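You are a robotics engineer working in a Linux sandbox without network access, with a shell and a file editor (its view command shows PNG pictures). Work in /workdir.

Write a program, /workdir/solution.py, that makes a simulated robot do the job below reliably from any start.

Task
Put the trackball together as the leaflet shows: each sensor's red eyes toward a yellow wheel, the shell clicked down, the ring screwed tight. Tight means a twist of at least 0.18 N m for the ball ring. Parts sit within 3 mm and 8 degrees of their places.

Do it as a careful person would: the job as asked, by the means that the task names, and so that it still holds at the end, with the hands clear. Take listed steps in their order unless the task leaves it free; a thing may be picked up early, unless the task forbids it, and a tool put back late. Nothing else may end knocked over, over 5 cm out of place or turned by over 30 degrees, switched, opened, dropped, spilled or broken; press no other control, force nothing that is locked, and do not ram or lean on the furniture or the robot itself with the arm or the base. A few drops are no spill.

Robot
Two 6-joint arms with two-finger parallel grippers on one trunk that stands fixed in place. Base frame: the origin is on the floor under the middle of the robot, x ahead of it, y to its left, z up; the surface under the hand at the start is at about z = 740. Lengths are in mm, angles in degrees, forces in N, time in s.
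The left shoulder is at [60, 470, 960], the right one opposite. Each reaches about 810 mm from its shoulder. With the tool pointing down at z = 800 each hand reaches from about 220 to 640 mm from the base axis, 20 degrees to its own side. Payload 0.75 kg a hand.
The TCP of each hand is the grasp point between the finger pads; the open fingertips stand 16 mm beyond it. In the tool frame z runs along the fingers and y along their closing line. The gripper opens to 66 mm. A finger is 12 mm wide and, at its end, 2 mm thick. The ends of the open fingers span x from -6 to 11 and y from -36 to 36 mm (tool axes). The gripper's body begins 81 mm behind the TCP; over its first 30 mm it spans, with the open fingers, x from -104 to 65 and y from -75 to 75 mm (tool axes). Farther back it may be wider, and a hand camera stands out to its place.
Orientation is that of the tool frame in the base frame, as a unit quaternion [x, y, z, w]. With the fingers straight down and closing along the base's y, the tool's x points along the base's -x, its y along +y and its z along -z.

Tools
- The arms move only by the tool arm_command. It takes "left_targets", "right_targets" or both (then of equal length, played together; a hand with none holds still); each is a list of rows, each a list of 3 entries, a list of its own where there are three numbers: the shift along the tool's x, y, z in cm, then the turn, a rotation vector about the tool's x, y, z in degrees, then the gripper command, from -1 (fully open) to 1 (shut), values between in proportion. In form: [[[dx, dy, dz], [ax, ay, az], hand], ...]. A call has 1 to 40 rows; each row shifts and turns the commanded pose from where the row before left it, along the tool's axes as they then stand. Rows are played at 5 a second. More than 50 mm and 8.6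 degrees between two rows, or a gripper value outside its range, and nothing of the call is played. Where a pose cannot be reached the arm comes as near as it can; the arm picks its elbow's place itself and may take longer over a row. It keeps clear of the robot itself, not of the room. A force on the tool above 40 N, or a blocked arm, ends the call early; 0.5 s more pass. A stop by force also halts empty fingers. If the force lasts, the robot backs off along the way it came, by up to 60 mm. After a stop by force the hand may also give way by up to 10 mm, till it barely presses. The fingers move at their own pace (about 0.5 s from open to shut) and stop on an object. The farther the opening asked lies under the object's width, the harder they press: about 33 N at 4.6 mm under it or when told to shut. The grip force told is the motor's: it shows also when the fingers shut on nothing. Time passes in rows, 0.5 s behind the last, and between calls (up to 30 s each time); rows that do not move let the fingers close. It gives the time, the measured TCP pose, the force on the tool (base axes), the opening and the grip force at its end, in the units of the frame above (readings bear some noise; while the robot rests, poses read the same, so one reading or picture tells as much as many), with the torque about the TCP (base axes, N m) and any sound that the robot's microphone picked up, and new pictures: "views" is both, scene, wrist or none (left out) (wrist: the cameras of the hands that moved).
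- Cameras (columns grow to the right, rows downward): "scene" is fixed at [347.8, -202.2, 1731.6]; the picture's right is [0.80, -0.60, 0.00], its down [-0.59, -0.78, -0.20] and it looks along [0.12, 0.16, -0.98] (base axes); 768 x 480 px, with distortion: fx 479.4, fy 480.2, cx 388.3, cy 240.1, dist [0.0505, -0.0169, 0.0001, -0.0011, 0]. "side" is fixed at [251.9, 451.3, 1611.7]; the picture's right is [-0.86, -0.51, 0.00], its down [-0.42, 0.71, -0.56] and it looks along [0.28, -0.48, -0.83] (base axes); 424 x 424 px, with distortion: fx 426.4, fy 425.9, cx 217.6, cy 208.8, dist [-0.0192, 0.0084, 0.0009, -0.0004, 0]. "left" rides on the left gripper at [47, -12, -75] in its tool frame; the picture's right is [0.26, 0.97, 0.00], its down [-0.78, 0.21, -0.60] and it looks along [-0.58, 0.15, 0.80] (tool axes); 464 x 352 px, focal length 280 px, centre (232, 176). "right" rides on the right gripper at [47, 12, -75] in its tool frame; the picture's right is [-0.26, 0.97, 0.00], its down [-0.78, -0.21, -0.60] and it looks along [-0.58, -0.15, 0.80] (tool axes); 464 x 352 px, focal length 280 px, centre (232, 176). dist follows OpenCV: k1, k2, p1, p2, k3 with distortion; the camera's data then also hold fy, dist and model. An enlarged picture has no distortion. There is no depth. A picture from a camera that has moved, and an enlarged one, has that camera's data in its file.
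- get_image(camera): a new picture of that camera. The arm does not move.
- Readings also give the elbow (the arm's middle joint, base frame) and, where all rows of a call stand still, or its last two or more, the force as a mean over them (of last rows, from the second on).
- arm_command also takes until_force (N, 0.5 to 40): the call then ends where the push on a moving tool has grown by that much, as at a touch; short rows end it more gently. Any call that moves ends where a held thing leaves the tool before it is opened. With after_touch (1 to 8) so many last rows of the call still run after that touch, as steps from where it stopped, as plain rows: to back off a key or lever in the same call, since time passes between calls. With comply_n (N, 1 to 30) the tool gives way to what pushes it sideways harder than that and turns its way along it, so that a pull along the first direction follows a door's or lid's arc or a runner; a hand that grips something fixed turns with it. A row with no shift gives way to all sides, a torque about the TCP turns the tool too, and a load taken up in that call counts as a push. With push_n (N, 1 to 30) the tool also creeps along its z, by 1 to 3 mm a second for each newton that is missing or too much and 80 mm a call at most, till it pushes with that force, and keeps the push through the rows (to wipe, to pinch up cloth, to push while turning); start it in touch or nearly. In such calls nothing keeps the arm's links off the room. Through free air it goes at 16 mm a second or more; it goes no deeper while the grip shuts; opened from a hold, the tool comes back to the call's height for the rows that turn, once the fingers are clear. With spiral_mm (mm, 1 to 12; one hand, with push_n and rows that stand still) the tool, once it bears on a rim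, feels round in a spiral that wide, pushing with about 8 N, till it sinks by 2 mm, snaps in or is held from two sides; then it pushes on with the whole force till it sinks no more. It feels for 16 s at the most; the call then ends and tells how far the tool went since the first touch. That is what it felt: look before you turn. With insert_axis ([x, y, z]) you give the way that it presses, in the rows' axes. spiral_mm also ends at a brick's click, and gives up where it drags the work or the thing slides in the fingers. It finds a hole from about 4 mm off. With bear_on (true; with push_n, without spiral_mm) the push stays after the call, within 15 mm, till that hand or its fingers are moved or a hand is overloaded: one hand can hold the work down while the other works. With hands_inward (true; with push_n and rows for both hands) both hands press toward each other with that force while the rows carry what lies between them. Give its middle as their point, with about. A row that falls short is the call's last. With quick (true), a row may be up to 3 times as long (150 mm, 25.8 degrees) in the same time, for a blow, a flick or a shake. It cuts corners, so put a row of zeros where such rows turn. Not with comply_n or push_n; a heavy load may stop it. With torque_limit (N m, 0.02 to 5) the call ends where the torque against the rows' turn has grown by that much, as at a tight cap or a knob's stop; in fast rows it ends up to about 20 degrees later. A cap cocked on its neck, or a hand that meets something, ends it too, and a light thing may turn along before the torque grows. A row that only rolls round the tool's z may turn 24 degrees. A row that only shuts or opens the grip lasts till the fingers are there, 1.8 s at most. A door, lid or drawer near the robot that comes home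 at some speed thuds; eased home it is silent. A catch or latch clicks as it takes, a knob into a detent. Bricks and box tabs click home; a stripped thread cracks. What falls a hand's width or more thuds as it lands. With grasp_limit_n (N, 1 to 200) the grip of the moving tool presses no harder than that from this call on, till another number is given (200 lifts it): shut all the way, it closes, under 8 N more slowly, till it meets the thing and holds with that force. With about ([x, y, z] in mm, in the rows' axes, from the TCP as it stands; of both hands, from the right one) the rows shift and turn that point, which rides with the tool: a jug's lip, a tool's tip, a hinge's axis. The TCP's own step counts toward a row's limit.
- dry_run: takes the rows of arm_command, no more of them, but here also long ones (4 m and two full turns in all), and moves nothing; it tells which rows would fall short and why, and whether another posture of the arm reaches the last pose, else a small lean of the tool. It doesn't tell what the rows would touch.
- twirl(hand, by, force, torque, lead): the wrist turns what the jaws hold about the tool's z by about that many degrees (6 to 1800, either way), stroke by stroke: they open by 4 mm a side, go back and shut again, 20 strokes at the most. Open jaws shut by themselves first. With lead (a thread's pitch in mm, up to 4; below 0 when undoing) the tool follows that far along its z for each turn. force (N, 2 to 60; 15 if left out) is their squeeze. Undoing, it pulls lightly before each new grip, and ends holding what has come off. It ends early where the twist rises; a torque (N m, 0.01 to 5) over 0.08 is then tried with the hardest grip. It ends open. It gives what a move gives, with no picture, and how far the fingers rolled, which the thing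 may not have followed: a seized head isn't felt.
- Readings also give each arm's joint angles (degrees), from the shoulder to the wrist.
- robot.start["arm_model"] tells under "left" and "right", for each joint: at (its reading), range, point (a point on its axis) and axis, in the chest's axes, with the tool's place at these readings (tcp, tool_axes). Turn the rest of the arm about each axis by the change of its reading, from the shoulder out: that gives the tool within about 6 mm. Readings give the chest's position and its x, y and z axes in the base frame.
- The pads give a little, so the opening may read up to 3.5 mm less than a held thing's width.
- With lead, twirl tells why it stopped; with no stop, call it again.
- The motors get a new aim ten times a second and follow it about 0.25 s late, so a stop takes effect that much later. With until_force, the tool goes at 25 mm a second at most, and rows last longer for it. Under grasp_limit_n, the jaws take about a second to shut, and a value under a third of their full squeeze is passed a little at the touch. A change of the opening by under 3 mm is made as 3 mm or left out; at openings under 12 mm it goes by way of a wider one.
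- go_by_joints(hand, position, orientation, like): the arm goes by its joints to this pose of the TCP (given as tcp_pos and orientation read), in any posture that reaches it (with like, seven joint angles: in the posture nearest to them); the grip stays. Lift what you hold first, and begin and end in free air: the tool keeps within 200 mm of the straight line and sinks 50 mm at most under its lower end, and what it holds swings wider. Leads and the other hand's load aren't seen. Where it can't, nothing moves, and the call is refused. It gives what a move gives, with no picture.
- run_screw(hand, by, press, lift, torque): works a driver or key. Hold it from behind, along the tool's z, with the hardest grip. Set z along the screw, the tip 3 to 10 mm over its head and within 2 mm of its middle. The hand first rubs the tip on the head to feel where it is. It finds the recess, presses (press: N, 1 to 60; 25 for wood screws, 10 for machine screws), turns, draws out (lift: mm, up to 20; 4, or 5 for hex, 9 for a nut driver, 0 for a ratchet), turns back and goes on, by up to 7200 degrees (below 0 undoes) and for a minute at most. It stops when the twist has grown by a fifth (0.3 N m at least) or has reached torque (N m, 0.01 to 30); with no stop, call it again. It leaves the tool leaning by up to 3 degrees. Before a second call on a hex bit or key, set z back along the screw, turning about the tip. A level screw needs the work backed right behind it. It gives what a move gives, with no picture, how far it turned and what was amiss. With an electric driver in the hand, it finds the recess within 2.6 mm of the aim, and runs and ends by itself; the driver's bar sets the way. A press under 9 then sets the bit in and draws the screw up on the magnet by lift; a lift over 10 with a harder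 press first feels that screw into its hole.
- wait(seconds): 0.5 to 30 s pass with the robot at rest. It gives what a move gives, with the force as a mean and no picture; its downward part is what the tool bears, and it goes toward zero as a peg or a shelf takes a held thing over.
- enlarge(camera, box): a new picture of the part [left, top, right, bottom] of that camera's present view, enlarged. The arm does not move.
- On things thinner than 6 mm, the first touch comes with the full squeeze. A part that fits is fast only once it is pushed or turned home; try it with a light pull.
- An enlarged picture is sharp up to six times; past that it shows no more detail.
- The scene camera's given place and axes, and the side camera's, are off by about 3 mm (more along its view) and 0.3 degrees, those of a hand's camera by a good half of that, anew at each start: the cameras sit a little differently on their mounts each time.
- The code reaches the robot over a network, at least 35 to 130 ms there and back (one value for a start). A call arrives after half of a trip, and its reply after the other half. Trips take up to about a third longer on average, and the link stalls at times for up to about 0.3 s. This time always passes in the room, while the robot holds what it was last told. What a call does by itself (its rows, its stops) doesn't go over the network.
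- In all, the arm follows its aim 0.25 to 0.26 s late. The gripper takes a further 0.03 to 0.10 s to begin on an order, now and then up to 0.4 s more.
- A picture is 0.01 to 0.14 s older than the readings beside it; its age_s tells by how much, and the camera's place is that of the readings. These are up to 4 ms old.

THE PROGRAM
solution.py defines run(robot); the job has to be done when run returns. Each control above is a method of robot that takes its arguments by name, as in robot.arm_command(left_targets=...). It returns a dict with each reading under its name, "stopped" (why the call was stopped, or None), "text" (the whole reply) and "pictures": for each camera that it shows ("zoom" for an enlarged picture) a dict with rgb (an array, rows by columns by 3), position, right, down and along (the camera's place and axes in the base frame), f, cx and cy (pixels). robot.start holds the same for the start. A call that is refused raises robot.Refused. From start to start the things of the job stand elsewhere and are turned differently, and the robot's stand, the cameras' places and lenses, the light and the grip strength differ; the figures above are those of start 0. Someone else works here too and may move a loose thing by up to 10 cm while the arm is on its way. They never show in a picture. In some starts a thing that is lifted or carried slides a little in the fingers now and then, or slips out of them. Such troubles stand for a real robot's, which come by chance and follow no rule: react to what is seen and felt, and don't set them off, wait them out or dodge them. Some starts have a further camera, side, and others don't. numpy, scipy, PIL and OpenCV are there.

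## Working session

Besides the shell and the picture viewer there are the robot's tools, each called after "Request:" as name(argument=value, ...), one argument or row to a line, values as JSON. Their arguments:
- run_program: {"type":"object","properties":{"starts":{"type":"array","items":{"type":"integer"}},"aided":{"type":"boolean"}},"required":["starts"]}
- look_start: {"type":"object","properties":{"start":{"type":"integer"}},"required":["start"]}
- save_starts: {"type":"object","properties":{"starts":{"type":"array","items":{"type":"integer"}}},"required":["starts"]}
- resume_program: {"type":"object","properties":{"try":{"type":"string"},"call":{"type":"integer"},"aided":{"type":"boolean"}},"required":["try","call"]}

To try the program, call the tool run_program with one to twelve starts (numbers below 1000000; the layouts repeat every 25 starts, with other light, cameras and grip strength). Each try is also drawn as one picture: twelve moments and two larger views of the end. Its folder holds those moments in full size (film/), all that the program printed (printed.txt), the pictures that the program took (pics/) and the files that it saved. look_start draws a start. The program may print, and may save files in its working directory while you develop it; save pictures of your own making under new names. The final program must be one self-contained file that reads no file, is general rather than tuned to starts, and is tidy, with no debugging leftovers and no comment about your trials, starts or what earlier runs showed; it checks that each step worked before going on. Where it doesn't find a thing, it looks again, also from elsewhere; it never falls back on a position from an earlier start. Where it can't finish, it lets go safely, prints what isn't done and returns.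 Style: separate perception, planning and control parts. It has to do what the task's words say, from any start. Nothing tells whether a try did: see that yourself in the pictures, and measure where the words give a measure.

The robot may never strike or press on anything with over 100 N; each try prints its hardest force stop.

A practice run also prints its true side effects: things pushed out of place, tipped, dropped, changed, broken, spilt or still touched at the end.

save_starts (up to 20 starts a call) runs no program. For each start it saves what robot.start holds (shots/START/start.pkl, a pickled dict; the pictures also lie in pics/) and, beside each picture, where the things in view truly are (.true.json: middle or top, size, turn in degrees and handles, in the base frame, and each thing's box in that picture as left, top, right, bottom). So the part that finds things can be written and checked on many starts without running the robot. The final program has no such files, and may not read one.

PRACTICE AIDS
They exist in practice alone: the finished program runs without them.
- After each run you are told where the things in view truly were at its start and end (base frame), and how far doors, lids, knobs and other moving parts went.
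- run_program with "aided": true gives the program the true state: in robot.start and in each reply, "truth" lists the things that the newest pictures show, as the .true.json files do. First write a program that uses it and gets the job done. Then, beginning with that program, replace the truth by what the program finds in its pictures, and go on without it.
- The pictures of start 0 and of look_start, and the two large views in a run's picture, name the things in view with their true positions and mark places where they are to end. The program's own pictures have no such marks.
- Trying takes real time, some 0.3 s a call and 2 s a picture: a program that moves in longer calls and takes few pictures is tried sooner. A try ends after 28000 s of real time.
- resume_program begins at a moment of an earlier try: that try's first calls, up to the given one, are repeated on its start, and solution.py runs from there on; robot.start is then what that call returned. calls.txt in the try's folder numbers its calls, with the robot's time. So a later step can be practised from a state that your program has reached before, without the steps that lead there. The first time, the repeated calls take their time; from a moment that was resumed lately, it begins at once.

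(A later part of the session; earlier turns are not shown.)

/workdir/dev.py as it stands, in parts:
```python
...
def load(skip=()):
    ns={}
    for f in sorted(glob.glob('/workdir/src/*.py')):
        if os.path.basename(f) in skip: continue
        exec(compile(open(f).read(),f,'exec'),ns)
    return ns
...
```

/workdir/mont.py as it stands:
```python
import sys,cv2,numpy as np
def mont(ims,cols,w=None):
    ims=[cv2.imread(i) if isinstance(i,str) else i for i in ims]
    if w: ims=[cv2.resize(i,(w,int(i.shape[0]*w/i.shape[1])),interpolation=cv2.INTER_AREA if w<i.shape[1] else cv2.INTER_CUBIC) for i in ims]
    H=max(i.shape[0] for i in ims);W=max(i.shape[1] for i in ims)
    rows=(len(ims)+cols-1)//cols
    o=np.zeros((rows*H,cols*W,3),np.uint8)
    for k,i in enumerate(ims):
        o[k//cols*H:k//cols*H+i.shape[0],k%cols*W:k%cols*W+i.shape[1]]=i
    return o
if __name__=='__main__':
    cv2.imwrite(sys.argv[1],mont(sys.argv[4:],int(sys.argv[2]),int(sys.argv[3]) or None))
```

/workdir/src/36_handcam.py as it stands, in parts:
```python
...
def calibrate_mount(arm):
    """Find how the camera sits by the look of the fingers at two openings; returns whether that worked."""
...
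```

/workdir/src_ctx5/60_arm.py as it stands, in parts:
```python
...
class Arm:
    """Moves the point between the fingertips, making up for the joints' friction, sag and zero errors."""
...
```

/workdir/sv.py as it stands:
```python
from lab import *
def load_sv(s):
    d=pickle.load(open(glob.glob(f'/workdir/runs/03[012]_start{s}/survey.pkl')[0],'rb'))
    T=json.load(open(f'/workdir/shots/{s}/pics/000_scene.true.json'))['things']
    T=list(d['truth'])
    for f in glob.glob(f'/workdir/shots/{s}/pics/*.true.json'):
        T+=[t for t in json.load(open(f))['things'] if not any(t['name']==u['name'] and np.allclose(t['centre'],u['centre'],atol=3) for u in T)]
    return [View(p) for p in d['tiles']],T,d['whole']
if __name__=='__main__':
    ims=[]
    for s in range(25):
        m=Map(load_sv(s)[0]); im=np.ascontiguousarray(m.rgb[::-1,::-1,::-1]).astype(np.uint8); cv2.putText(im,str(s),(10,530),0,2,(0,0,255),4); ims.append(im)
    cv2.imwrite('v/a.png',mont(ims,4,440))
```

```bash
cd /workdir && cat src/70_job.py; cat td.py tp.py build.py
```

```text
# ----------------------------------------------------------------------------- control: the job

MOST_STEPS, MOST_SETBACKS = 80, 14
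TRIAL_OFFSETS = [(0, 0), (0, 0), (0.9, 0), (-0.9, 0), (0, 0.9), (0, -0.9)]
STROKE = 160.0
TWIST = 0.28


class Job:
    """Does whatever the state of the bench calls for next, and looks afresh after every setback."""

    def __init__(self, robot):
        self.robot, self.bench = robot, Bench()
        self.arms = [Arm(robot, "left"), Arm(robot, "right")]
        self.working = self.arms[0]
        self.bound_for = None
        self.failed_grips = []

    def run(self):
        setbacks, unsure = 0, True
        for _ in range(MOST_STEPS):
            try:
                if unsure:
                    self.regroup()
                unsure = False
                self.advance()
            except Setback as setback:
                print(f"Setback: {setback}.")
                setbacks, unsure = setbacks + 1, True
            if self.bench.tight or setbacks >= MOST_SETBACKS:
                break

    def advance(self):
        bench = self.bench
        seat = bench.empty[0] if bench.empty else None
        loaded = next((arm for arm in self.arms if arm.load), None)
        covering_shells = [shell for shell in bench.loose(SHELL) if bench.covers_base(shell)]
        if loaded and (self.bound_for is None or self.bound_for is not seat):
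            self.lay_down(loaded)
        elif covering_shells:
            self.fetch(covering_shells, None)
        elif not bench.shell.filled and np.linalg.norm((bench.neck - WORK_SPOT)[:2]) > 45:
            self.drag_base()
        elif loaded:
            self.seat_load(loaded, seat)
        elif seat is None:
            self.tighten()
        elif seat is bench.shell and not bench.inspected:
            self.inspect()
        elif bench.loose(seat.shape):
            self.fetch(bench.loose(seat.shape), seat)
        else:
            self.search_base(seat)

    # --- getting clear and looking

    def regroup(self):
        """Get both arms out of the way and see where everything is."""
        for arm in self.arms:
            if not arm.calibrated and not arm.load and arm.hand[2, 3] > TRANSIT:
                arm.calibrated = calibrate_mount(arm)
            self.withdraw(arm)
            arm.doubt_errors()
        if self.bound_for is self.bench.shell:
            self.bound_for = None
        self.survey()

    def withdraw(self, arm):
        if arm.load and not arm.handling.holds(arm.opening):
            arm.load = None
        if not arm.load and arm.asked == 0:
            arm.let_go(min(arm.opening + 10, FULL_OPENING))
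        arm.go_home()

    def engage(self, arm):
        """Make room for this arm to work."""
        if arm is not self.working:
            self.working.park()
            self.working = arm

    def survey(self):
        found, held = [], [arm.load for arm in self.arms if arm.load]
        for camera in ("scene", "side"):
            wanted = self.bench.wanted(found, held)
            if (wanted or not found) and camera in self.robot.start["pictures"]:
                things = things_on(Map(table_views(self.robot, camera)))
                found += [thing for thing in things if not found or thing.shape in wanted and is_new(thing, found)]
                log('survey', camera, ' '.join('%s(%.0f %.0f %.0f;%.0f)' % (name_of(t.shape)[:7], *t.place, heading(t.frame[:3, 0])) for t in things))  #dev
        self.bench.renew(found)
        if self.bench.base is None:
            raise Setback("the base is not to be seen")

    def in_sight(self, arm, *without):
        """All that may hide something from the hand's camera."""
        return own_fingers(arm) + ([arm.carried.body] if arm.load else []) + self.bench.bodies(*without)

    def see_base(self, arm):
        """Find the base, or the shell on it, with the hand's camera, and learn the arm's errors by it."""
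        bench, seen = self.bench, None
        shape, offset = (SHELL, SHELL_SEAT) if bench.shell.filled else (BASE, np.eye(4))
        mark, others = Thing(shape, bench.base.frame @ offset), self.in_sight(arm, bench.base, bench.shell)
        if arm.oriented:
            seen = locate(view_of(arm, mark, 6), shape, rough_guesses(mark), others, 12)
        if seen is None:
            guesses = [level(mark.frame) @ lie for lie in turned(either_way(4, 8, 12, 16))]
            seen = locate(view_of(arm, mark, 25), shape, guesses, others, 30, swing=not arm.oriented)
        if seen is None:
            raise Setback("the base is not where it was")
        known = level(seen if arm.oriented else mark.frame)
        known[2, 3] = TABLE + offset[2, 3]
        doubt = (99, 99, 0.6, 0.25, 0.25, 99) if arm.oriented else (4, 4, 0.6, 0.25, 0.25, 0.6)
        bench.base.frame, arm.oriented = arm.learn_errors(seen, known, doubt) @ inv(offset), True
        log('   base', fmt(bench.base.frame), arm.zero_error)  #dev

    def see_holder(self, arm, part):
        """Learn the arm's errors by the holder that the part lies on or near, if any."""
        for holder in [thing for shape in HOLDERS for thing in self.bench.loose(shape)]:
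            if holder.shape.clearance(apply(inv(holder.frame), [part.place]))[0] < 40:
                seen = locate(view_of(arm, holder, 10), holder.shape, [holder.frame], self.in_sight(arm, holder), 16, swing=True)
                if seen is not None:
                    known = flat(*holder.place[:2], TABLE, heading(holder.frame[:3, 0]))
                    holder.frame = arm.learn_errors(seen, known, (2, 2, 0.8, 0.4, 0.4, 1.0))

    def see_part(self, arm, part, first):
        if first and part.shape is not SHELL:
            self.see_holder(arm, part)
        guesses, radius = (rough_guesses(part), 18) if first else ([part.frame], 6)
        seen = locate(view_of(arm, part, radius + 4), part.shape, guesses, self.in_sight(arm, part), radius)
        if seen is None:
            raise Setback(f"the {KINDS[part.shape][0]} is not where it was")
        part.frame = seen

    def see_load(self, arm):
        """Find how the load sits in the fingers; if it isn't seen, it is taken to sit as before."""
        for swivels, radius in (((0,), 5), (either_way(10, 20, 30), 12)):
            guesses = [arm.hand @ pose(rotation=turn(Y * swivel)) @ arm.load.frame for swivel in swivels]
            seen = locate(view_of(arm, arm.carried, radius + 3), arm.load.shape, guesses, own_fingers(arm), radius)
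            if seen is not None:
                arm.load.frame = inv(arm.hand) @ seen
                return

    def see_seat(self, arm, seat):
        """Where the part that belongs in a seat is, if it is seen in or near it."""
        part, others = self.bench.part_in(seat), self.in_sight(arm, seat)
        view = view_of(arm, part, 10)
        seen = locate(view, seat.shape, [part.frame], others, 4, least_score=0.6)
        if seen is None or not self.bench.is_seated(seat, seen):
            seen = locate(view, seat.shape, rough_guesses(part), others, 12)
        return seen

    def look_over_base(self, arm, hand=None):
        self.engage(arm)
        arm.asked = arm.asked if arm.load else FULL_OPENING
        arm.travel(pose(self.bench.neck + (-10, 0, 75), DOWN) if hand is None else hand)
        self.see_base(arm)

    def search_base(self, seat):
        """Seek a part that is nowhere on the table in its seat, then anywhere on the base."""
        arm, part = self.working, self.bench.part_in(seat)
        glimpse = plan_glimpse(arm, part)
        self.look_over_base(arm, glimpse and shifted(part.frame @ glimpse.offset, 35 * Z))
        seen = self.see_seat(arm, seat)
        if seen is None:
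            raise Setback(f"no {KINDS[seat.shape][0]} is to be seen")
        self.bench.account_for(seat, seen)

    def inspect(self):
        """Check, before the shell hides them, that all inner parts are still in their seats."""
        bench, arm = self.bench, self.working
        self.look_over_base(arm)
        for seat in bench.inner:
            seen = self.see_seat(arm, seat)
            seat.filled = seen is not None and bench.is_seated(seat, seen)
        bench.inspected = True

    # --- taking and putting

    def take(self, pick, look, replan):
        """Approach a thing, looking at it on the way, and close the fingers on it; returns the grip that was used."""
        arm, thing = pick.arm, pick.thing
        self.engage(arm)
        hand, arm.asked = thing.frame @ pick.offset, pick.opening
        arm.travel(above(hand, max(40, TABLE + 60 - hand[2, 3])))
        look(True)
        now = arm.hand
        pick = replan(lambda hand: self.dislike(hand) + 0.15 * gap(now, hand)[1])
        if pick is None:
            raise Setback(f"there is no room to take the {KINDS[thing.shape][0]}")
        log('pick', name_of(thing.shape), arm.side, fmt(thing.frame), 'cost %.0f' % pick.cost, 'w', pick.handling.width, pick.opening, 'prog', pick.progress, 'tilt %.0f' % angle((thing.frame @ pick.offset)[:3, 2], -Z))  #dev
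        arm.asked = pick.opening
        arm.travel(above(thing.frame @ pick.offset, pick.handling.clear + 8))
        look(False)
        hand = thing.frame @ pick.offset
        arm.settle(above(hand, pick.handling.clear), 0.8)
        if arm.sink(hand, (hand - above(hand, 1))[:3, 3]) < 3.0:
            log('   at', rel(hand, arm.hand))  #dev
            arm.grip(0)
        log('   width', arm.opening)  #dev
        if arm.asked > 0 or not pick.handling.holds(arm.opening):
            self.failed_grips.append(hand)
            raise Setback(f"the grip on the {KINDS[thing.shape][0]} failed")
        return pick

    def dislike(self, hand):
        return sum(40.0 for distance, twist in (gap(hand, failed) for failed in self.failed_grips) if distance < 12 and twist < 15)

    def drag_base(self):
        """Slide the base to where both arms reach all of it from straight above."""
        bench, lane = self.bench, plan_lane(self.bench)
        free_arms = [arm for arm in self.arms if not arm.load]
        if in_the_way(bench, lane) and len(free_arms) == 2:
            self.fetch(in_the_way(bench, lane), None)
            return
        pick = cheapest(plan_drag(arm, bench, lane, self.dislike) for arm in free_arms)
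        if pick is None:
            raise Setback("the base is out of reach")
        arm = pick.arm
        pick = self.take(pick, lambda first: self.see_base(arm), lambda dislike: plan_drag(arm, bench, lane, dislike))
        start = arm.hand
        arm.haul([shifted(start, shift) for shift in lane[:int(pick.progress * (len(lane) - 1)) + 1]], 5.0)
        bench.base.frame = shifted(bench.base.frame, (arm.hand - start)[:3, 3] * [1, 1, 0])
        arm.let_go(pick.opening)
        arm.glide(arm.reachable(above(arm.hand, 35)), 4.0)
        self.see_base(arm)

    def fetch(self, parts, seat):
        """Pick up the handiest of these parts, for a seat or (with no seat) to put it aside."""
        bench = self.bench
        pick = cheapest(plan_fetch(arm, part, bench, seat, self.dislike) for arm in self.arms for part in parts)
        pick = pick or cheapest(plan_glimpse(arm, part) for arm in self.arms for part in parts)
        if pick is None:
            raise Setback(f"the {KINDS[parts[0].shape][0]} is out of reach")
        arm, part = pick.arm, pick.thing
        if seat is bench.shell:
            self.sight_for_shell(arm, pick.grip)
        elif not arm.oriented and not bench.covers_base(part):
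            self.look_over_base(arm)
        pick = self.take(pick, lambda first: self.see_part(arm, part, first),
                         lambda dislike: plan_fetch(arm, part, bench, seat, dislike))
        bench.things.remove(part)
        arm.load, arm.handling = Thing(part.shape, inv(pick.grip)), pick.handling
        self.bound_for = seat if pick.progress else None
        lifted = above(arm.hand, 32)
        arm.glide(lifted, 3.5)
        if gap(arm.hand, lifted)[0] > 12:
            arm.glide(above(lifted, -32), 3.5)
            arm.load = None
            raise Setback(f"the {KINDS[part.shape][0]} does not come free")
        self.see_load(arm)

    def sight_for_shell(self, arm, grip):
        """See the base from where the hand will put the shell on it; the shell will hide it then."""
        self.engage(arm)
        for height in (50, 20):
            arm.travel(shifted(self.bench.part_in(self.bench.shell).frame @ grip, Z * height))
            self.see_base(arm)

    def stance_at(self, arm, seat, keenness):
        stance = plan_seating(arm, self.bench.part_in(seat), inv(arm.load.frame), self.bench.bodies(), keenness=keenness)
        if stance is None:
            self.bound_for = None
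            raise Setback(f"the {KINDS[seat.shape][0]} cannot be seated as it is held")
        return stance

    def seat_load(self, arm, seat):
        bench, handling = self.bench, HANDLINGS[seat.shape]
        log('seat', name_of(seat.shape), arm.side)  #dev
        self.engage(arm)
        arm.travel(shifted(self.stance_at(arm, seat, 0.02).hand, Z * 36))
        if seat is not bench.shell:
            self.see_base(arm)
        bench.inspected = bench.inspected and seat not in bench.inner
        for offset in TRIAL_OFFSETS:
            arm.travel(shifted(self.stance_at(arm, seat, 0.3).hand, Z * (handling.entry + 5)))
            if seat is not bench.shell:
                self.see_base(arm)
            self.see_load(arm)
            stance = self.stance_at(arm, seat, 0.3)
            hand = shifted(stance.hand, bench.part_in(seat).frame[:3, :2] @ offset)
            arm.settle(shifted(hand, Z * handling.entry), 0.5)
            arm.sounds = ""
            arm.sink(shifted(hand, -Z * (0 if handling.drop else 3)))
            log('   down', rel(bench.part_in(seat).frame, arm.carried.frame))  #dev
            if arm.hand[2, 3] - hand[2, 3] < 3.2:
                break
        else:
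            bench.inspected = False
            raise Setback(f"the {KINDS[seat.shape][0]} does not go into its seat")
        if seat is bench.shell:
            self.press_shell(arm)
        arm.let_go(stance.opening)
        arm.glide(arm.reachable(above(arm.hand, 25)), 3.0)
        self.see_base(arm)
        seen = None if seat.filled else self.see_seat(arm, seat)
        if seen is not None:
            bench.account_for(seat, seen)
        elif not seat.filled:
            raise Setback(f"the {KINDS[seat.shape][0]} is not in its seat")

    def press_shell(self, arm):
        """Press harder and harder until the shell is heard to snap in."""
        hand = arm.hand
        try:
            for force in range(6, 23, 2):
                if "snap" not in arm.sounds:
                    arm.lean(hand, -force * Z, 2)
                    log('      press', force, rel(hand, arm.hand), arm.force)  #dev
        finally:
            if "snap" in arm.sounds:
                self.bench.shell.filled, arm.load = True, None
        if "snap" not in arm.sounds:
            self.bench.inspected = False
            arm.relax()
            raise Setback("the shell does not snap in")

    def lay_down(self, arm):
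        """Put the load on a free spot of the table."""
        self.engage(arm)
        stance = plan_laying_down(arm, self.bench)
        if stance is None:
            raise Setback("there is no room to put a part down")
        log('lay down', name_of(arm.load.shape), fmt(stance.hand))  #dev
        arm.travel(shifted(stance.hand, Z * 14))
        arm.sink(shifted(stance.hand, -Z * 12))
        self.bench.things.append(arm.carried)
        arm.let_go(stance.opening)
        arm.glide(arm.reachable(above(arm.hand, 25)), 4.0)

    # --- screwing the ring

    def tighten(self):
        """Turn the ring, stroke by stroke, until the wrist feels the twist that is asked for with some to spare."""
        bench = self.bench
        over_neck = pose(bench.neck + 42 * Z, DOWN)
        arm = min(self.arms, key=lambda arm: np.linalg.norm(arm.chain.wrist(over_neck)) - 60 * (arm is self.working))
        self.look_over_base(arm)
        height = self.ring_height(arm)
        for stroke in range(5):
            arm.roll(-STROKE - 6 - arm.joints[5], 24)
            idle = np.mean([arm.roll(2, 2) or arm.twist for _ in range(3)])
            grip = plan_screw_grip(arm, bench, height + 4)
            arm.settle(shifted(grip, 8 * Z), 0.8)
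            arm.sink(grip)
            arm.grip(0)
            log('stroke', stroke, 'idle %.2f' % idle, 'height %.1f' % height, 'width', arm.opening)  #dev
            if not HANDLINGS[RING].holds(arm.opening):
                raise Setback("the grip on the ring failed")
            tight = self.screw(arm, idle + TWIST)
            arm.let_go(FULL_OPENING)
            arm.glide(shifted(arm.hand, 22 * Z), 4.0)
            self.see_base(arm)
            height = self.ring_height(arm)
            if tight and height < RING_SEAT[2, 3] - RING_TRAVEL + 1.3:
                bench.tight = True
                return
        raise Setback("the ring does not get tight")

    def ring_height(self, arm):
        """How high the ring sits on the neck."""
        bench, seen = self.bench, self.see_seat(arm, self.bench.ring)
        if seen is None or not bench.is_seated(bench.ring, seen):
            bench.ring.filled = False
            raise Setback("the ring is not on the neck")
        return (inv(bench.base.frame) @ seen)[2, 3]

    def screw(self, arm, twist):
        """One stroke, in steps that get shorter as the twist rises; returns whether it was reached."""
        arm.lean(arm.hand, -4 * Z)
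        step, arm.sounds = 1.5, ""
        while arm.joints[5] < STROKE - 10 and arm.twist < twist:
            step = np.clip((twist - arm.twist) / 0.02, 2, min(2 * step, 14))
            arm.roll(step, 7)
            log('      roll %.1f j6 %.1f twist %.2f' % (step, arm.joints[5], arm.twist), arm.force)  #dev
            if "pop" in arm.sounds:
                arm.sounds = ""
                self.press_shell(arm)
                return False
        return arm.twist >= twist

    # --- the end

    def leave(self):
        """Put down whatever is held and get both hands clear."""
        for arm in sorted(self.arms, key=lambda arm: arm is not self.working):
            for step in (self.withdraw, self.unload, Arm.park):
                try:
                    step(arm)
                except Setback as setback:
                    print(f"Setback: {setback}.")

    def unload(self, arm):
        if arm.load:
            self.lay_down(arm)

    def report(self):
        undone = [f"the {KINDS[seat.shape][0]} is not fitted" for seat in self.bench.empty]
        undone += [] if self.bench.tight else ["the ring is not tight"]
        print("Not done: " + "; ".join(undone) + "." if undone else "The trackball is assembled.")


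def run(robot):
    job = Job(robot)
    try:
        job.run()
    finally:
        job.leave()
        job.report()
from sv import *
import collections
INV={v:k for k,v in SHAPES.items()}; INV[LEAFLET]='trackball leaflet'
R=collections.defaultdict(list); ims=[]
for s in range(25):
    V,T,W=load_sv(s); m=Map(V); t0=time.time(); F=things_on(m); dt=time.time()-t0
    im=np.ascontiguousarray(np.clip(np.exp(m.tones)*172-12,0,255).astype(np.uint8)[...,::-1])
    b=[t for t in T if t['name']=='trackball base'][0]; e=[f for f in F if f.shape is BASE][0].place[:2]-b['centre'][:2]
    for f in F:
        c=apply(f.frame,f.shape.corners); cv2.polylines(im,[cv2.convexHull((c[:,1::-1]-(-520,176)).round().astype(np.int32))],True,(0,0,255),2)
        tt=[t for t in T if t['name']==INV[f.shape]]
        if f.shape is LEAFLET: R['leaflet'].append('%d:%.2f'%(s,f.score)); continue
        t=min(tt,key=lambda t:np.hypot(*(t['centre'][:2]-f.place[:2]))); d=np.hypot(*(t['centre'][:2]+e-f.place[:2])); dy=wrap(heading(f.frame[:3,0])-t['yaw'])
        if f.shape in(BALL,RING): dy=0
        if f.shape is IDLER: dy=wrap(2*dy)/2
        R[KINDS[f.shape][0]].append('%d:%.2f'%(s,f.score)+('!' if d>20 else '(%.0f,%.0f)'%(d,dy) if d>5 or abs(dy)>4 else ''))
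    ims.append(np.ascontiguousarray(im[::-1,::-1]))
print(dt)
for k,v in R.items(): print(k,len(v),' '.join(v))
cv2.imwrite('v/a.png',mont(ims,5,380))
from lab import *
BY={v[0]:k for k,v in KINDS.items()}
FOUND=pickle.load(open('found.pkl','rb'))
class Rb: pass
for s in map(int,sys.argv[1:]) if len(sys.argv)>1 else range(25):
    r=Rb(); r.start=pickle.load(open(f'shots/{s}/start.pkl','rb')); arms=[Arm(r,'left'),Arm(r,'right')]
    b=Bench(); b.renew([Thing(BY[n],f) for n,f in FOUND[s]]); t0=time.time()
    lane=plan_lane(b); cl=Floor([t.body for t in b.things]).clearance(apply(b.base.frame,BASE_RIM)+np.r_[[0*X],lane][:,None]).min(1)
    p=cheapest([plan_drag(a,b,lane,lambda h:0) for a in arms])
    o='%d lane %.0f/%.0f blk%d drag %s'%(s,cl[0],cl[1:].min(),len(in_the_way(b,lane)),p and '%s%.0f h%d p%.1f t%.0f %.1fs'%(p.arm.side[0],p.cost,HANDLES.index(p.handling),p.progress,angle(p.grip[:3,2],-Z),time.time()-t0))
    b.base.frame=shifted(b.base.frame,lane[-1]); worst=0
    for seat in b.seats:
        t1=time.time()
        p=cheapest([plan_fetch(a,t,b,seat,lambda h:0) for a in arms for t in b.loose(seat.shape)]); worst=max(worst,time.time()-t1)
        o+=' | '+KINDS[seat.shape][0][:3]+' '+('NONE' if not p else '%s%.0f%s%s'%(p.arm.side[0],p.cost,'' if p.progress else '*','w%d'%p.handling.width if p.handling not in HANDLINGS.values() else ''))
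        if p: b.things.remove(p.thing)
        seat.filled=True
    print(o,'%.1fs'%worst,flush=True)
import glob,sys,re
final='--final' in sys.argv
parts=[]
for f in sorted(glob.glob('/workdir/src/*.py')):
    lines=open(f).read().splitlines()
    if final: lines=[l for l in lines if not l.rstrip().endswith('#dev')]
    t='\n'.join(lines).strip('\n')
    if t: parts.append(t)
s='\n\n\n'.join(parts)+'\n'
open('/workdir/solution.py','w').write(s)
compile(s,'solution.py','exec'); print(len(s.splitlines()),'lines', 'final' if final else 'dev')
```

```bash
cd /workdir && export OMP_NUM_THREADS=1 OPENBLAS_NUM_THREADS=1 && cat lab.py | head -30; (time python td.py) 2>&1 | tail -20
```

```text
from dev import *
import time
SHAPES={'trackball base':BASE,'encoder roller':ENCODER,'sensor board':SENSOR,'idler roller':IDLER,'trackball shell':SHELL,'ball ring':RING,'tracker ball':BALL,'shell holder':SHELL_HOLDER,'roller holder':ROLLER_HOLDER}
DROP={'trackball base':12,'trackball shell':16,'ball ring':5,'shell holder':14,'roller holder':14}
def truth_things(reply):
    out=[]
    for t in reply['truth'] if isinstance(reply['truth'],list) else reply['truth']['things']:
        if t['name'] in SHAPES or t['name']=='tracker ball':
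            c=np.array(t['centre'],float); c[2]-=DROP.get(t['name'],0)
            out.append(Thing(SHAPES.get(t['name']),flat(*c,t['yaw'])))
    return out
N=[0]
def note(tag,view,items=(),others=(),k=1.5):
    N[0]+=1
    cv2.imwrite('dbg_%02d_%s.jpg'%(N[0],tag),draw(view,items,others,k=k,gain=1.3))
    pickle.dump((view.picture,view.frame,[f for s,f in items]),open('dbg_%02d_%s.pkl'%(N[0],tag),'wb'))
def fmt(F): return '[%.1f %.1f %.1f | %.1f %.1f yaw %.1f]'%(*F[:3,3],*np.degrees(np.arcsin(F[2,:2])),heading(F[:3,0]))
def rel(A,B):
    D=inv(A)@B; return '(%.2f %.2f %.2f | %.1f %.1f %.1f)'%(*D[:3,3],*turn_of(D[:3,:3]))
class Proxy:
    def __init__(s,robot,start): s._r=robot; s.start=start; s.n=0; s.Refused=robot.Refused
    def __getattr__(s,k):
        f=getattr(s._r,k)
        def g(**kw): s.n+=1; return f(**kw)
        return g
def save_ckpt(name,robot,arms,extra):
    robot.wait(seconds=0.5)
    pickle.dump((robot.start,robot.n,[{k:v for k,v in a.__dict__.items() if k not in('robot','chain')} for a in arms],extra),open(f'/workdir/ckpt_{name}.pkl','wb')); print('CKPT',name,'call',robot.n)
def load_ckpt(name,robot):
    start,n,ds,extra=pickle.load(open(f'/workdir/ckpt_{name}.pkl','rb')); robot=Proxy(robot,start); robot.n=n; arms=[]
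2.464350700378418
shell 25 0:0.80 1:0.91 2:0.74 3:0.80 4:0.92 5:0.94 6:0.96 7:0.89 8:0.95 9:0.97 10:0.81 11:0.87 12:0.95 13:0.89 14:0.95 15:0.85 16:0.96 17:0.96 18:0.96 19:0.84 20:0.97 21:0.96 22:0.95 23:0.92 24:0.84
base 25 0:0.71 1:0.73 2:0.49 3:0.59 4:0.61 5:0.63 6:0.69 7:0.60 8:0.60 9:0.66 10:0.69 11:0.65 12:0.43 13:0.50 14:0.31 15:0.62 16:0.74 17:0.71 18:0.69 19:0.72 20:0.44 21:0.66 22:0.64 23:0.73 24:0.70
leaflet 25 0:0.63 1:0.86 2:0.89 3:0.85 4:0.84 5:0.75 6:0.86 7:0.88 8:0.86 9:0.77 10:0.82 11:0.80 12:0.61 13:0.68 14:0.73 15:0.80 16:0.85 17:0.83 18:0.88 19:0.57 20:0.66 21:0.86 22:0.84 23:0.88 24:0.86
roller holder 25 0:0.92 1:0.99 2:0.94 3:0.91 4:0.90 5:0.99 6:0.96 7:0.87 8:0.93 9:0.92 10:0.93 11:1.00 12:1.00 13:1.00 14:0.86 15:0.92 16:0.98 17:0.97 18:1.00 19:1.00 20:1.00 21:0.94 22:0.98 23:0.93 24:0.98
shell holder 25 0:0.70 1:0.60 2:0.67 3:0.63 4:0.56 5:0.70 6:0.69 7:0.67 8:0.65 9:0.68(6,-0) 10:0.64 11:0.51 12:0.63(5,0) 13:0.67 14:0.63 15:0.64 16:0.62 17:0.67 18:0.64 19:0.57 20:0.65 21:0.66 22:0.65 23:0.72 24:0.58
ball 25 0:1.00 1:1.00 2:1.00 3:1.00 4:1.00 5:1.00 6:1.00 7:1.00 8:1.00 9:1.00 10:1.00 11:1.00 12:1.00 13:0.99 14:1.00 15:1.00(7,0) 16:1.00 17:1.00 18:1.00 19:1.00 20:0.99 21:1.00 22:1.00 23:1.00 24:1.00(5,0)
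ring 25 0:1.00 1:0.96 2:1.00 3:1.00 4:0.95 5:1.00 6:1.00 7:1.00 8:0.99 9:0.84 10:1.00 11:0.98 12:0.95 13:0.97 14:0.99(5,0) 15:0.98 16:0.95(5,0) 17:1.00 18:1.00 19:1.00 20:0.96 21:1.00 22:0.98(5,0) 23:1.00 24:1.00
encoder roller 50 0:0.95 0:0.94 1:0.95 1:0.92 2:1.00 2:0.95 3:0.95 3:0.91 4:0.97(4,9) 4:0.95 5:1.00 5:0.98(2,9) 6:0.97 6:0.87 7:0.97 7:0.97 8:0.97 8:0.94 9:0.99 9:0.95(5,6) 10:0.99 10:0.98 11:0.99 11:0.94 12:1.00 12:0.99 13:0.99 13:0.94 14:0.99(8,-0) 14:0.98 15:1.00 15:0.99 16:0.99 16:0.91 17:0.99 17:0.97 18:0.96 18:0.96 19:0.99 19:0.98 20:0.99 20:0.98 21:0.93 21:0.86 22:0.98 22:0.92 23:0.98 23:0.93 24:0.99 24:0.94
sensor 50 0:1.00 0:1.00(5,0) 1:0.99 1:0.99 2:1.00 2:0.99(6,3) 3:1.00 3:0.99 4:0.99 4:0.99 5:1.00(6,4) 5:0.99(6,-176) 6:0.99(5,-180) 6:0.99(3,-180) 7:0.99 7:0.99 8:1.00 8:0.99 9:0.99 9:0.99 10:1.00(2,-180) 10:1.00 11:1.00 11:1.00 12:0.99 12:0.99 13:0.99(2,-180) 13:0.99 14:1.00 14:1.00 15:0.99 15:0.99(4,-179) 16:1.00 16:1.00 17:0.99 17:0.99 18:0.99 18:0.98 19:0.99(4,-180) 19:0.99 20:0.99 20:0.98 21:1.00 21:1.00 22:0.99 22:0.99 23:0.99 23:0.99 24:1.00 24:0.99
idler roller 25 0:0.59 1:0.87 2:0.52 3:0.64(1,-8) 4:0.68 5:0.52 6:0.70 7:0.70 8:0.68 9:0.66 10:0.96 11:0.78 12:0.64 13:0.53 14:0.54(6,-0) 15:0.65 16:0.87 17:0.59 18:0.68 19:0.76 20:0.74 21:0.67 22:0.74 23:0.65(2,6) 24:0.89

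real	1m13.030s
user	1m13.722s
sys	0m0.741s
```

```bash
cd /workdir && export OMP_NUM_THREADS=1 OPENBLAS_NUM_THREADS=1 && (time python tp.py) 2>&1 | tail -32; ls runs/038_start2 | head -20; ls runs/038_start2/pics | head -20; cat tl.py vs.py
```

```text
0 lane 31/34 blk0 drag l14 h0 p1.0 t10 2.1s | enc l2 | enc l50 | idl l0 | sen l4 | sen l4 | she r0 | bal r0 | rin r0 2.4s
1 lane 19/15 blk0 drag l10 h1 p1.0 t10 0.7s | enc l0 | enc l66 | idl l142*w35 | sen l4 | sen l0 | she r0 | bal r0 | rin r0 3.8s
2 lane 23/24 blk0 drag l10 h1 p1.0 t10 1.5s | enc l0 | enc l2 | idl l0 | sen l4 | sen l0 | she r0 | bal r0 | rin r0 0.1s
3 lane 22/25 blk0 drag l23 h1 p1.0 t18 0.8s | enc l0 | enc l53 | idl l23 | sen l4 | sen l4 | she r0 | bal r0 | rin r0 2.4s
4 lane 42/30 blk0 drag r19 h3 p1.0 t0 1.0s | enc l2 | enc l5 | idl l15 | sen l4 | sen l11 | she r0 | bal r0 | rin r0 0.3s
5 lane 32/23 blk0 drag r18 h1 p1.0 t18 0.9s | enc l0 | enc l2 | idl l80*w35 | sen l4 | sen l10 | she r0 | bal r4 | rin r0 1.6s
6 lane 31/31 blk0 drag l14 h1 p1.0 t10 1.9s | enc l0 | enc l2 | idl l24 | sen l4 | sen l4 | she r0 | bal r0 | rin r0 0.6s
7 lane 42/16 blk0 drag r67 h0 p0.6 t36 0.9s | enc l0 | enc l71 | idl l0 | sen l4 | sen l15 | she r0 | bal r0 | rin r0 2.2s
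8 lane 27/14 blk0 drag r14 h0 p1.0 t10 1.4s | enc l0 | enc l0 | idl l66 | sen l4 | sen l6 | she r0 | bal r0 | rin r0 1.2s
9 lane 0/0 blk0 drag l41 h1 p1.0 t24 0.9s | enc l20 | enc l92 | idl l0 | sen l4 | sen l4 | she r10 | bal r0 | rin r0 4.6s
10 lane 17/17 blk0 drag l78 h3 p0.6 t18 0.4s | enc l2 | enc l109 | idl l0 | sen l4 | sen l4 | she r0 | bal r0 | rin r0 2.3s
11 lane 2/7 blk0 drag l21 h1 p1.0 t10 1.1s | enc l13 | enc l112*w20 | idl l0 | sen l4 | sen l0 | she r0 | bal r0 | rin r2 2.4s
12 lane 14/16 blk0 drag l33 h1 p1.0 t18 1.2s | enc l2 | enc l14 | idl l2 | sen l4 | sen l3 | she r0 | bal r0 | rin r0 0.2s
13 lane 28/16 blk0 drag r50 h1 p0.6 t30 1.2s | enc l0 | enc l53 | idl l0 | sen l4 | sen l14 | she r0 | bal r0 | rin r0 2.0s
14 lane 50/35 blk0 drag l23 h1 p1.0 t18 1.1s | enc l1 | enc l5 | idl l9 | sen l4 | sen l3 | she r0 | bal r0 | rin r0 0.2s
15 lane 19/19 blk0 drag l24 h0 p1.0 t24 2.0s | enc l2 | enc l2 | idl l31 | sen l4 | sen l9 | she r0 | bal r3 | rin r0 1.3s
16 lane 24/16 blk0 drag l23 h2 p1.0 t18 0.7s | enc l2 | enc l2 | idl l0 | sen l4 | sen l0 | she r0 | bal r0 | rin r0 0.1s
17 lane 14/14 blk0 drag l50 h0 p1.0 t36 1.3s | enc l2 | enc l85*w52 | idl l56 | sen l4 | sen l0 | she r0 | bal r0 | rin r0 2.6s
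18 lane 31/32 blk0 drag l23 h1 p1.0 t18 0.6s | enc l2 | enc l103*w20 | idl l0 | sen l4 | sen l0 | she r0 | bal r0 | rin r0 0.9s
19 lane 19/9 blk0 drag r60 h1 p0.6 t30 0.7s | enc l2 | enc l8 | idl l42 | sen l7 | sen l22 | she r0 | bal r0 | rin r4 0.4s
20 lane 11/15 blk0 drag l4 h1 p1.0 t0 1.3s | enc l2 | enc l2 | idl l26 | sen l4 | sen l9 | she r0 | bal r0 | rin r6 1.1s
21 lane 17/26 blk0 drag l14 h1 p1.0 t10 1.4s | enc l0 | enc l0 | idl l15 | sen l4 | sen l4 | she r0 | bal r0 | rin r0 0.4s
22 lane 14/10 blk0 drag l32 h1 p1.0 t18 1.8s | enc l0 | enc l57 | idl l0 | sen l4 | sen l0 | she r0 | bal r0 | rin r0 3.5s
23 lane 27/20 blk0 drag l10 h1 p1.0 t10 1.5s | enc l0 | enc l0 | idl l5 | sen l4 | sen l0 | she r0 | bal r0 | rin r6 0.3s
24 lane 32/27 blk0 drag l43 h1 p0.6 t18 1.2s | enc l17 | enc l22 | idl l0 | sen l4 | sen l4 | she r0 | bal r0 | rin r0 1.2s

real	1m50.876s
user	1m50.635s
sys	0m0.136s
calls.txt
film
film.png
pics
printed.txt
see_001.pkl
see_002.pkl
see_003.pkl
see_004.pkl
see_005.pkl
see_006.pkl
see_007.pkl
see_008.pkl
see_009.pkl
see_010.pkl
see_011.pkl
see_012.pkl
see_013.pkl
see_014.pkl
see_015.pkl
000_left.json
000_left.png
000_right.json
000_right.png
000_scene.json
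000_scene.png
000_side.json
000_side.png
002_left.json
002_left.png
004_left.json
004_left.png
008_right.json
008_right.png
010_right.json
010_right.png
012_zoom.json
012_zoom.png
013_zoom.json
013_zoom.png
# replay saved looks: python tl.py RUN [numbers]
from vs import *
import dev
def replay(run,n):
    v,sh,g,o,fit,r,sw=load_see(run,n); out=[]
    NS['note']=lambda view,shape,guesses,others,f,radius,swing,text: out.append((f,text))
    t=time.time(); res=locate(v,sh,g,o,r,sw); f,text=out[0]
    st=lambda F: steadied(sh,F,g[0])
    return v,sh,o,f,'%3d %-8s r%-2d %s n%3d new %s  vs old %s %.1fs%s'%(n,KINDS[sh][0][:8],r,text,f.count,rel(g[0],st(f.frame)),rel(st(fit),st(f.frame)),time.time()-t,'' if res is not None else ' NONE')
if __name__=='__main__':
    run=sys.argv[1]; ns=list(map(int,sys.argv[2:])) or range(1,len(glob.glob('/workdir/runs/%s*/see_*.pkl'%run))+1); ims=[]
    for n in ns:
        v,sh,o,f,line=replay(run,n); print(line,flush=True)
        if len(sys.argv)>2:
            im=draw(v,[(sh,f.frame)],o,k=1.2,gain=1.3); cv2.putText(im,'%d'%n,(5,22),0,0.8,(0,255,255),2); ims.append(im)
    if ims:
        cols=min(3,len(ims))
        while len(ims)%cols: ims.append(np.zeros_like(ims[0]))
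        cv2.imwrite('v/see.jpg',np.vstack([np.hstack(ims[i:i+cols]) for i in range(0,len(ims),cols)]))
from lab import *
BY={v[0]:k for k,v in KINDS.items()}
def load_see(run,n):
    d=glob.glob('/workdir/runs/%s*'%run)[0] if not os.path.isdir(run) else run
    pic,fr,name,guesses,rest,fit,radius,swing=pickle.load(open('%s/see_%03d.pkl'%(d,n),'rb'))[:8]
    others=[(BY[nm] if nm in BY else fingers(op),f) for nm,f,op in rest]
    return View(pic,fr),BY[name],guesses,others,fit,radius,swing
if __name__=='__main__':
    run=sys.argv[1]; ims=[]
    for n in map(int,sys.argv[2:]):
        v,sh,g,o,fit,r,sw=load_see(run,n)
        im=draw(v,[(sh,fit)],o,k=1.2,gain=1.3)
        cv2.putText(im,'%d'%n,(5,22),0,0.8,(0,255,255),2); ims.append(im)
    cols=min(3,len(ims)); 
    while len(ims)%cols: ims.append(np.zeros_like(ims[0]))
    cv2.imwrite('v/see.jpg',np.vstack([np.hstack(ims[i:i+cols]) for i in range(0,len(ims),cols)]))
```

```bash
cd /workdir && export OMP_NUM_THREADS=1 OPENBLAS_NUM_THREADS=1 && cat dev.py | head -40; head -12 runs/038_start2/calls.txt; grep mount runs/038_start2/printed.txt; cat runs/038_start2/pics/002_left.json
```

```text
# dev helper: exec the source parts into one namespace
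import glob,pickle,sys,json,os
def load(skip=()):
    ns={}
    for f in sorted(glob.glob('/workdir/src/*.py')):
        if os.path.basename(f) in skip: continue
        exec(compile(open(f).read(),f,'exec'),ns)
    return ns
NS=load(); globals().update(NS)
np.set_printoptions(suppress=True,precision=2,linewidth=200)
from mont import mont
def draw(view,items,others=(),k=2,gain=1.0,img=None):
    im=view.rgb[...,::-1] if img is None else img
    if gain!=1: im=(255*(im/255.)**(1/gain)).astype(np.uint8)
    im=cv2.resize(im,None,fx=k,fy=k,interpolation=cv2.INTER_CUBIC)
    for shape,frame in items:
        o=Outline(view,shape,frame,others,most=3000)
        if len(o.index)==0: continue
        m=np.abs(o.crossings(frame,3)[0]).min(1)
        for p,mm,st in zip(o.locate(frame)[0],m,o.step):
            c=(0,255,0) if abs(mm)<1 else (0,0,255)
            cv2.circle(im,tuple(int(x) for x in np.round(((p+.5)*k-.5)*16)),12,c,-1,cv2.LINE_AA,4)
    return im
def refine(make,params,free,groups,rounds=(5,3,3,2),fixed_pose=False,spacing=0.7,slack=(20,20,20,10,10,10),most=1500):
    """groups: list of dict(views, frame, others); fits free params of make(params)->solids"""
    P=dict(params)
    for reach in rounds:
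        sh=Shape(make(P),spacing)
        # derivative of sample points by nearest corners
        D=[]
        for n in free:
            Q=dict(P); Q[n]+=1e-3; s2=make(Q); d=[]
            for a,b in zip(sh.solids,s2):
                if not a.trace: continue
                dc=(b.corners-a.corners)/1e-3
                for e0,e1 in a.ends:
                    i0=np.abs(a.corners-e0).sum(1).argmin(); i1=np.abs(a.corners-e1).sum(1).argmin()
                    c=max(1,int(np.linalg.norm(e1-e0)/spacing)); t=((np.arange(c)+.5)/c)[:,None]
                    d.append(dc[i0]*(1-t)+dc[i1]*t)
            D.append(np.concatenate(d))
1 1.4 s arm_command
2 1.5 s get_image
3 2.9 s arm_command
4 3.0 s get_image
5 4.8 s go_by_joints
6 6.6 s arm_command
7 6.7 s get_image
8 8.1 s arm_command
9 8.2 s get_image
10 9.9 s go_by_joints
11 10.0 s enlarge
12 10.1 s enlarge
   2 mount left 0.84 (-0.63 1.72 -2.29 | -0.1 -0.0 -0.2)
   8 mount right 0.78 (-2.13 0.19 1.49 | -0.2 -0.2 0.3)
{"position": [279.3, 125.7, 1084.1], "right": [-0.2541, 0.967, 0.0184], "down": [0.7847, 0.1949, 0.5883], "along": [0.5653, 0.164, -0.8084], "f": 280.4, "cx": 232.0, "cy": 176.0, "age_s": 0.056}
```

```bash
cd /workdir && export OMP_NUM_THREADS=1 OPENBLAS_NUM_THREADS=1 && cat > tm.py <<'E'
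from lab import *
from PIL import Image
class Rb: pass
r=Rb(); r.start=pickle.load(open('shots/2/start.pkl','rb'))
for side,ns in (('left',(2,4)),('right',(8,10))):
    a=Arm(r,side); pics=[]
    for n in ns:
        p=json.load(open('runs/038_start2/pics/%03d_%s.json'%(n,side))); p['rgb']=np.array(Image.open('runs/038_start2/pics/%03d_%s.png'%(n,side)).convert('RGB')); pics.append(p)
    def grip(o): a.opening=o
    a.grip=grip
    r.get_image=lambda camera:{'pictures':{camera:pics.pop(0)}}
    t=time.time(); print(calibrate_mount(a),time.time()-t)
E
python tm.py
```

```text
True 0.15454888343811035
True 0.14171791076660156
```

```bash
cd /workdir && export OMP_NUM_THREADS=1 OPENBLAS_NUM_THREADS=1 && sed -i 's/^class Rb: pass/NS["log"]=print\nclass Rb: pass/' tm.py && python tm.py; tail -5 lab.py; tail -12 dev.py
```

```text
mount left 0.84 (-0.79 1.77 -1.90 | -0.1 0.0 -0.3)
True 0.16539311408996582
mount right 0.78 (-2.33 0.19 1.86 | -0.3 -0.2 0.2)
True 0.16021180152893066
    for d in ds: a=Arm(robot,d['side']); a.__dict__.update(d); arms.append(a)
    return robot,arms,extra

NS['note']=lambda *a: None
NS['log']=lambda *a: None
                    m=((o.view.project(apply(g['frame'],pts))-o.pix)*o.nrm).sum(1)[:,None]-o.offs; k=np.abs(m).argmin(1); m=m[np.arange(len(m)),k]
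                    w=o.wts[np.arange(len(m)),k]*np.maximum(1-(m/width)**2,0)**2
                    Jp=o.jacobian(g['frame']); Jx=np.einsum('nj,knj->nk',Jp[:,:3]@g['frame'][:3,:3],D[:,o.index])
                    Jm=np.c_[Jx,Jp]; H[np.ix_(sl,sl)]+=Jm.T@(Jm*w[:,None]); b[sl]-=Jm.T@(w*m); tot.append(np.abs(m)<1)
            s=np.linalg.solve(H,b); x+=s[:len(free)]
            for gi,g in enumerate(groups):
                d=s[len(free)+6*gi:][:6]; g['frame']=pose(g['frame'][:3,3]+d[:3],turn(d[3:])@g['frame'][:3,:3])
        for n,v in zip(free,x): P[n]+=v
        print('reach',reach,'inl',np.concatenate(tot).mean().round(3))
    sd=np.sqrt(np.diag(np.linalg.inv(H)))
    print(', '.join('%s=%.2f(%.2f)'%(n,P[n],e) for n,e in zip(free,sd)))
    return P
```

```bash
cd /workdir && python build.py
```

```text
1962 lines dev
```

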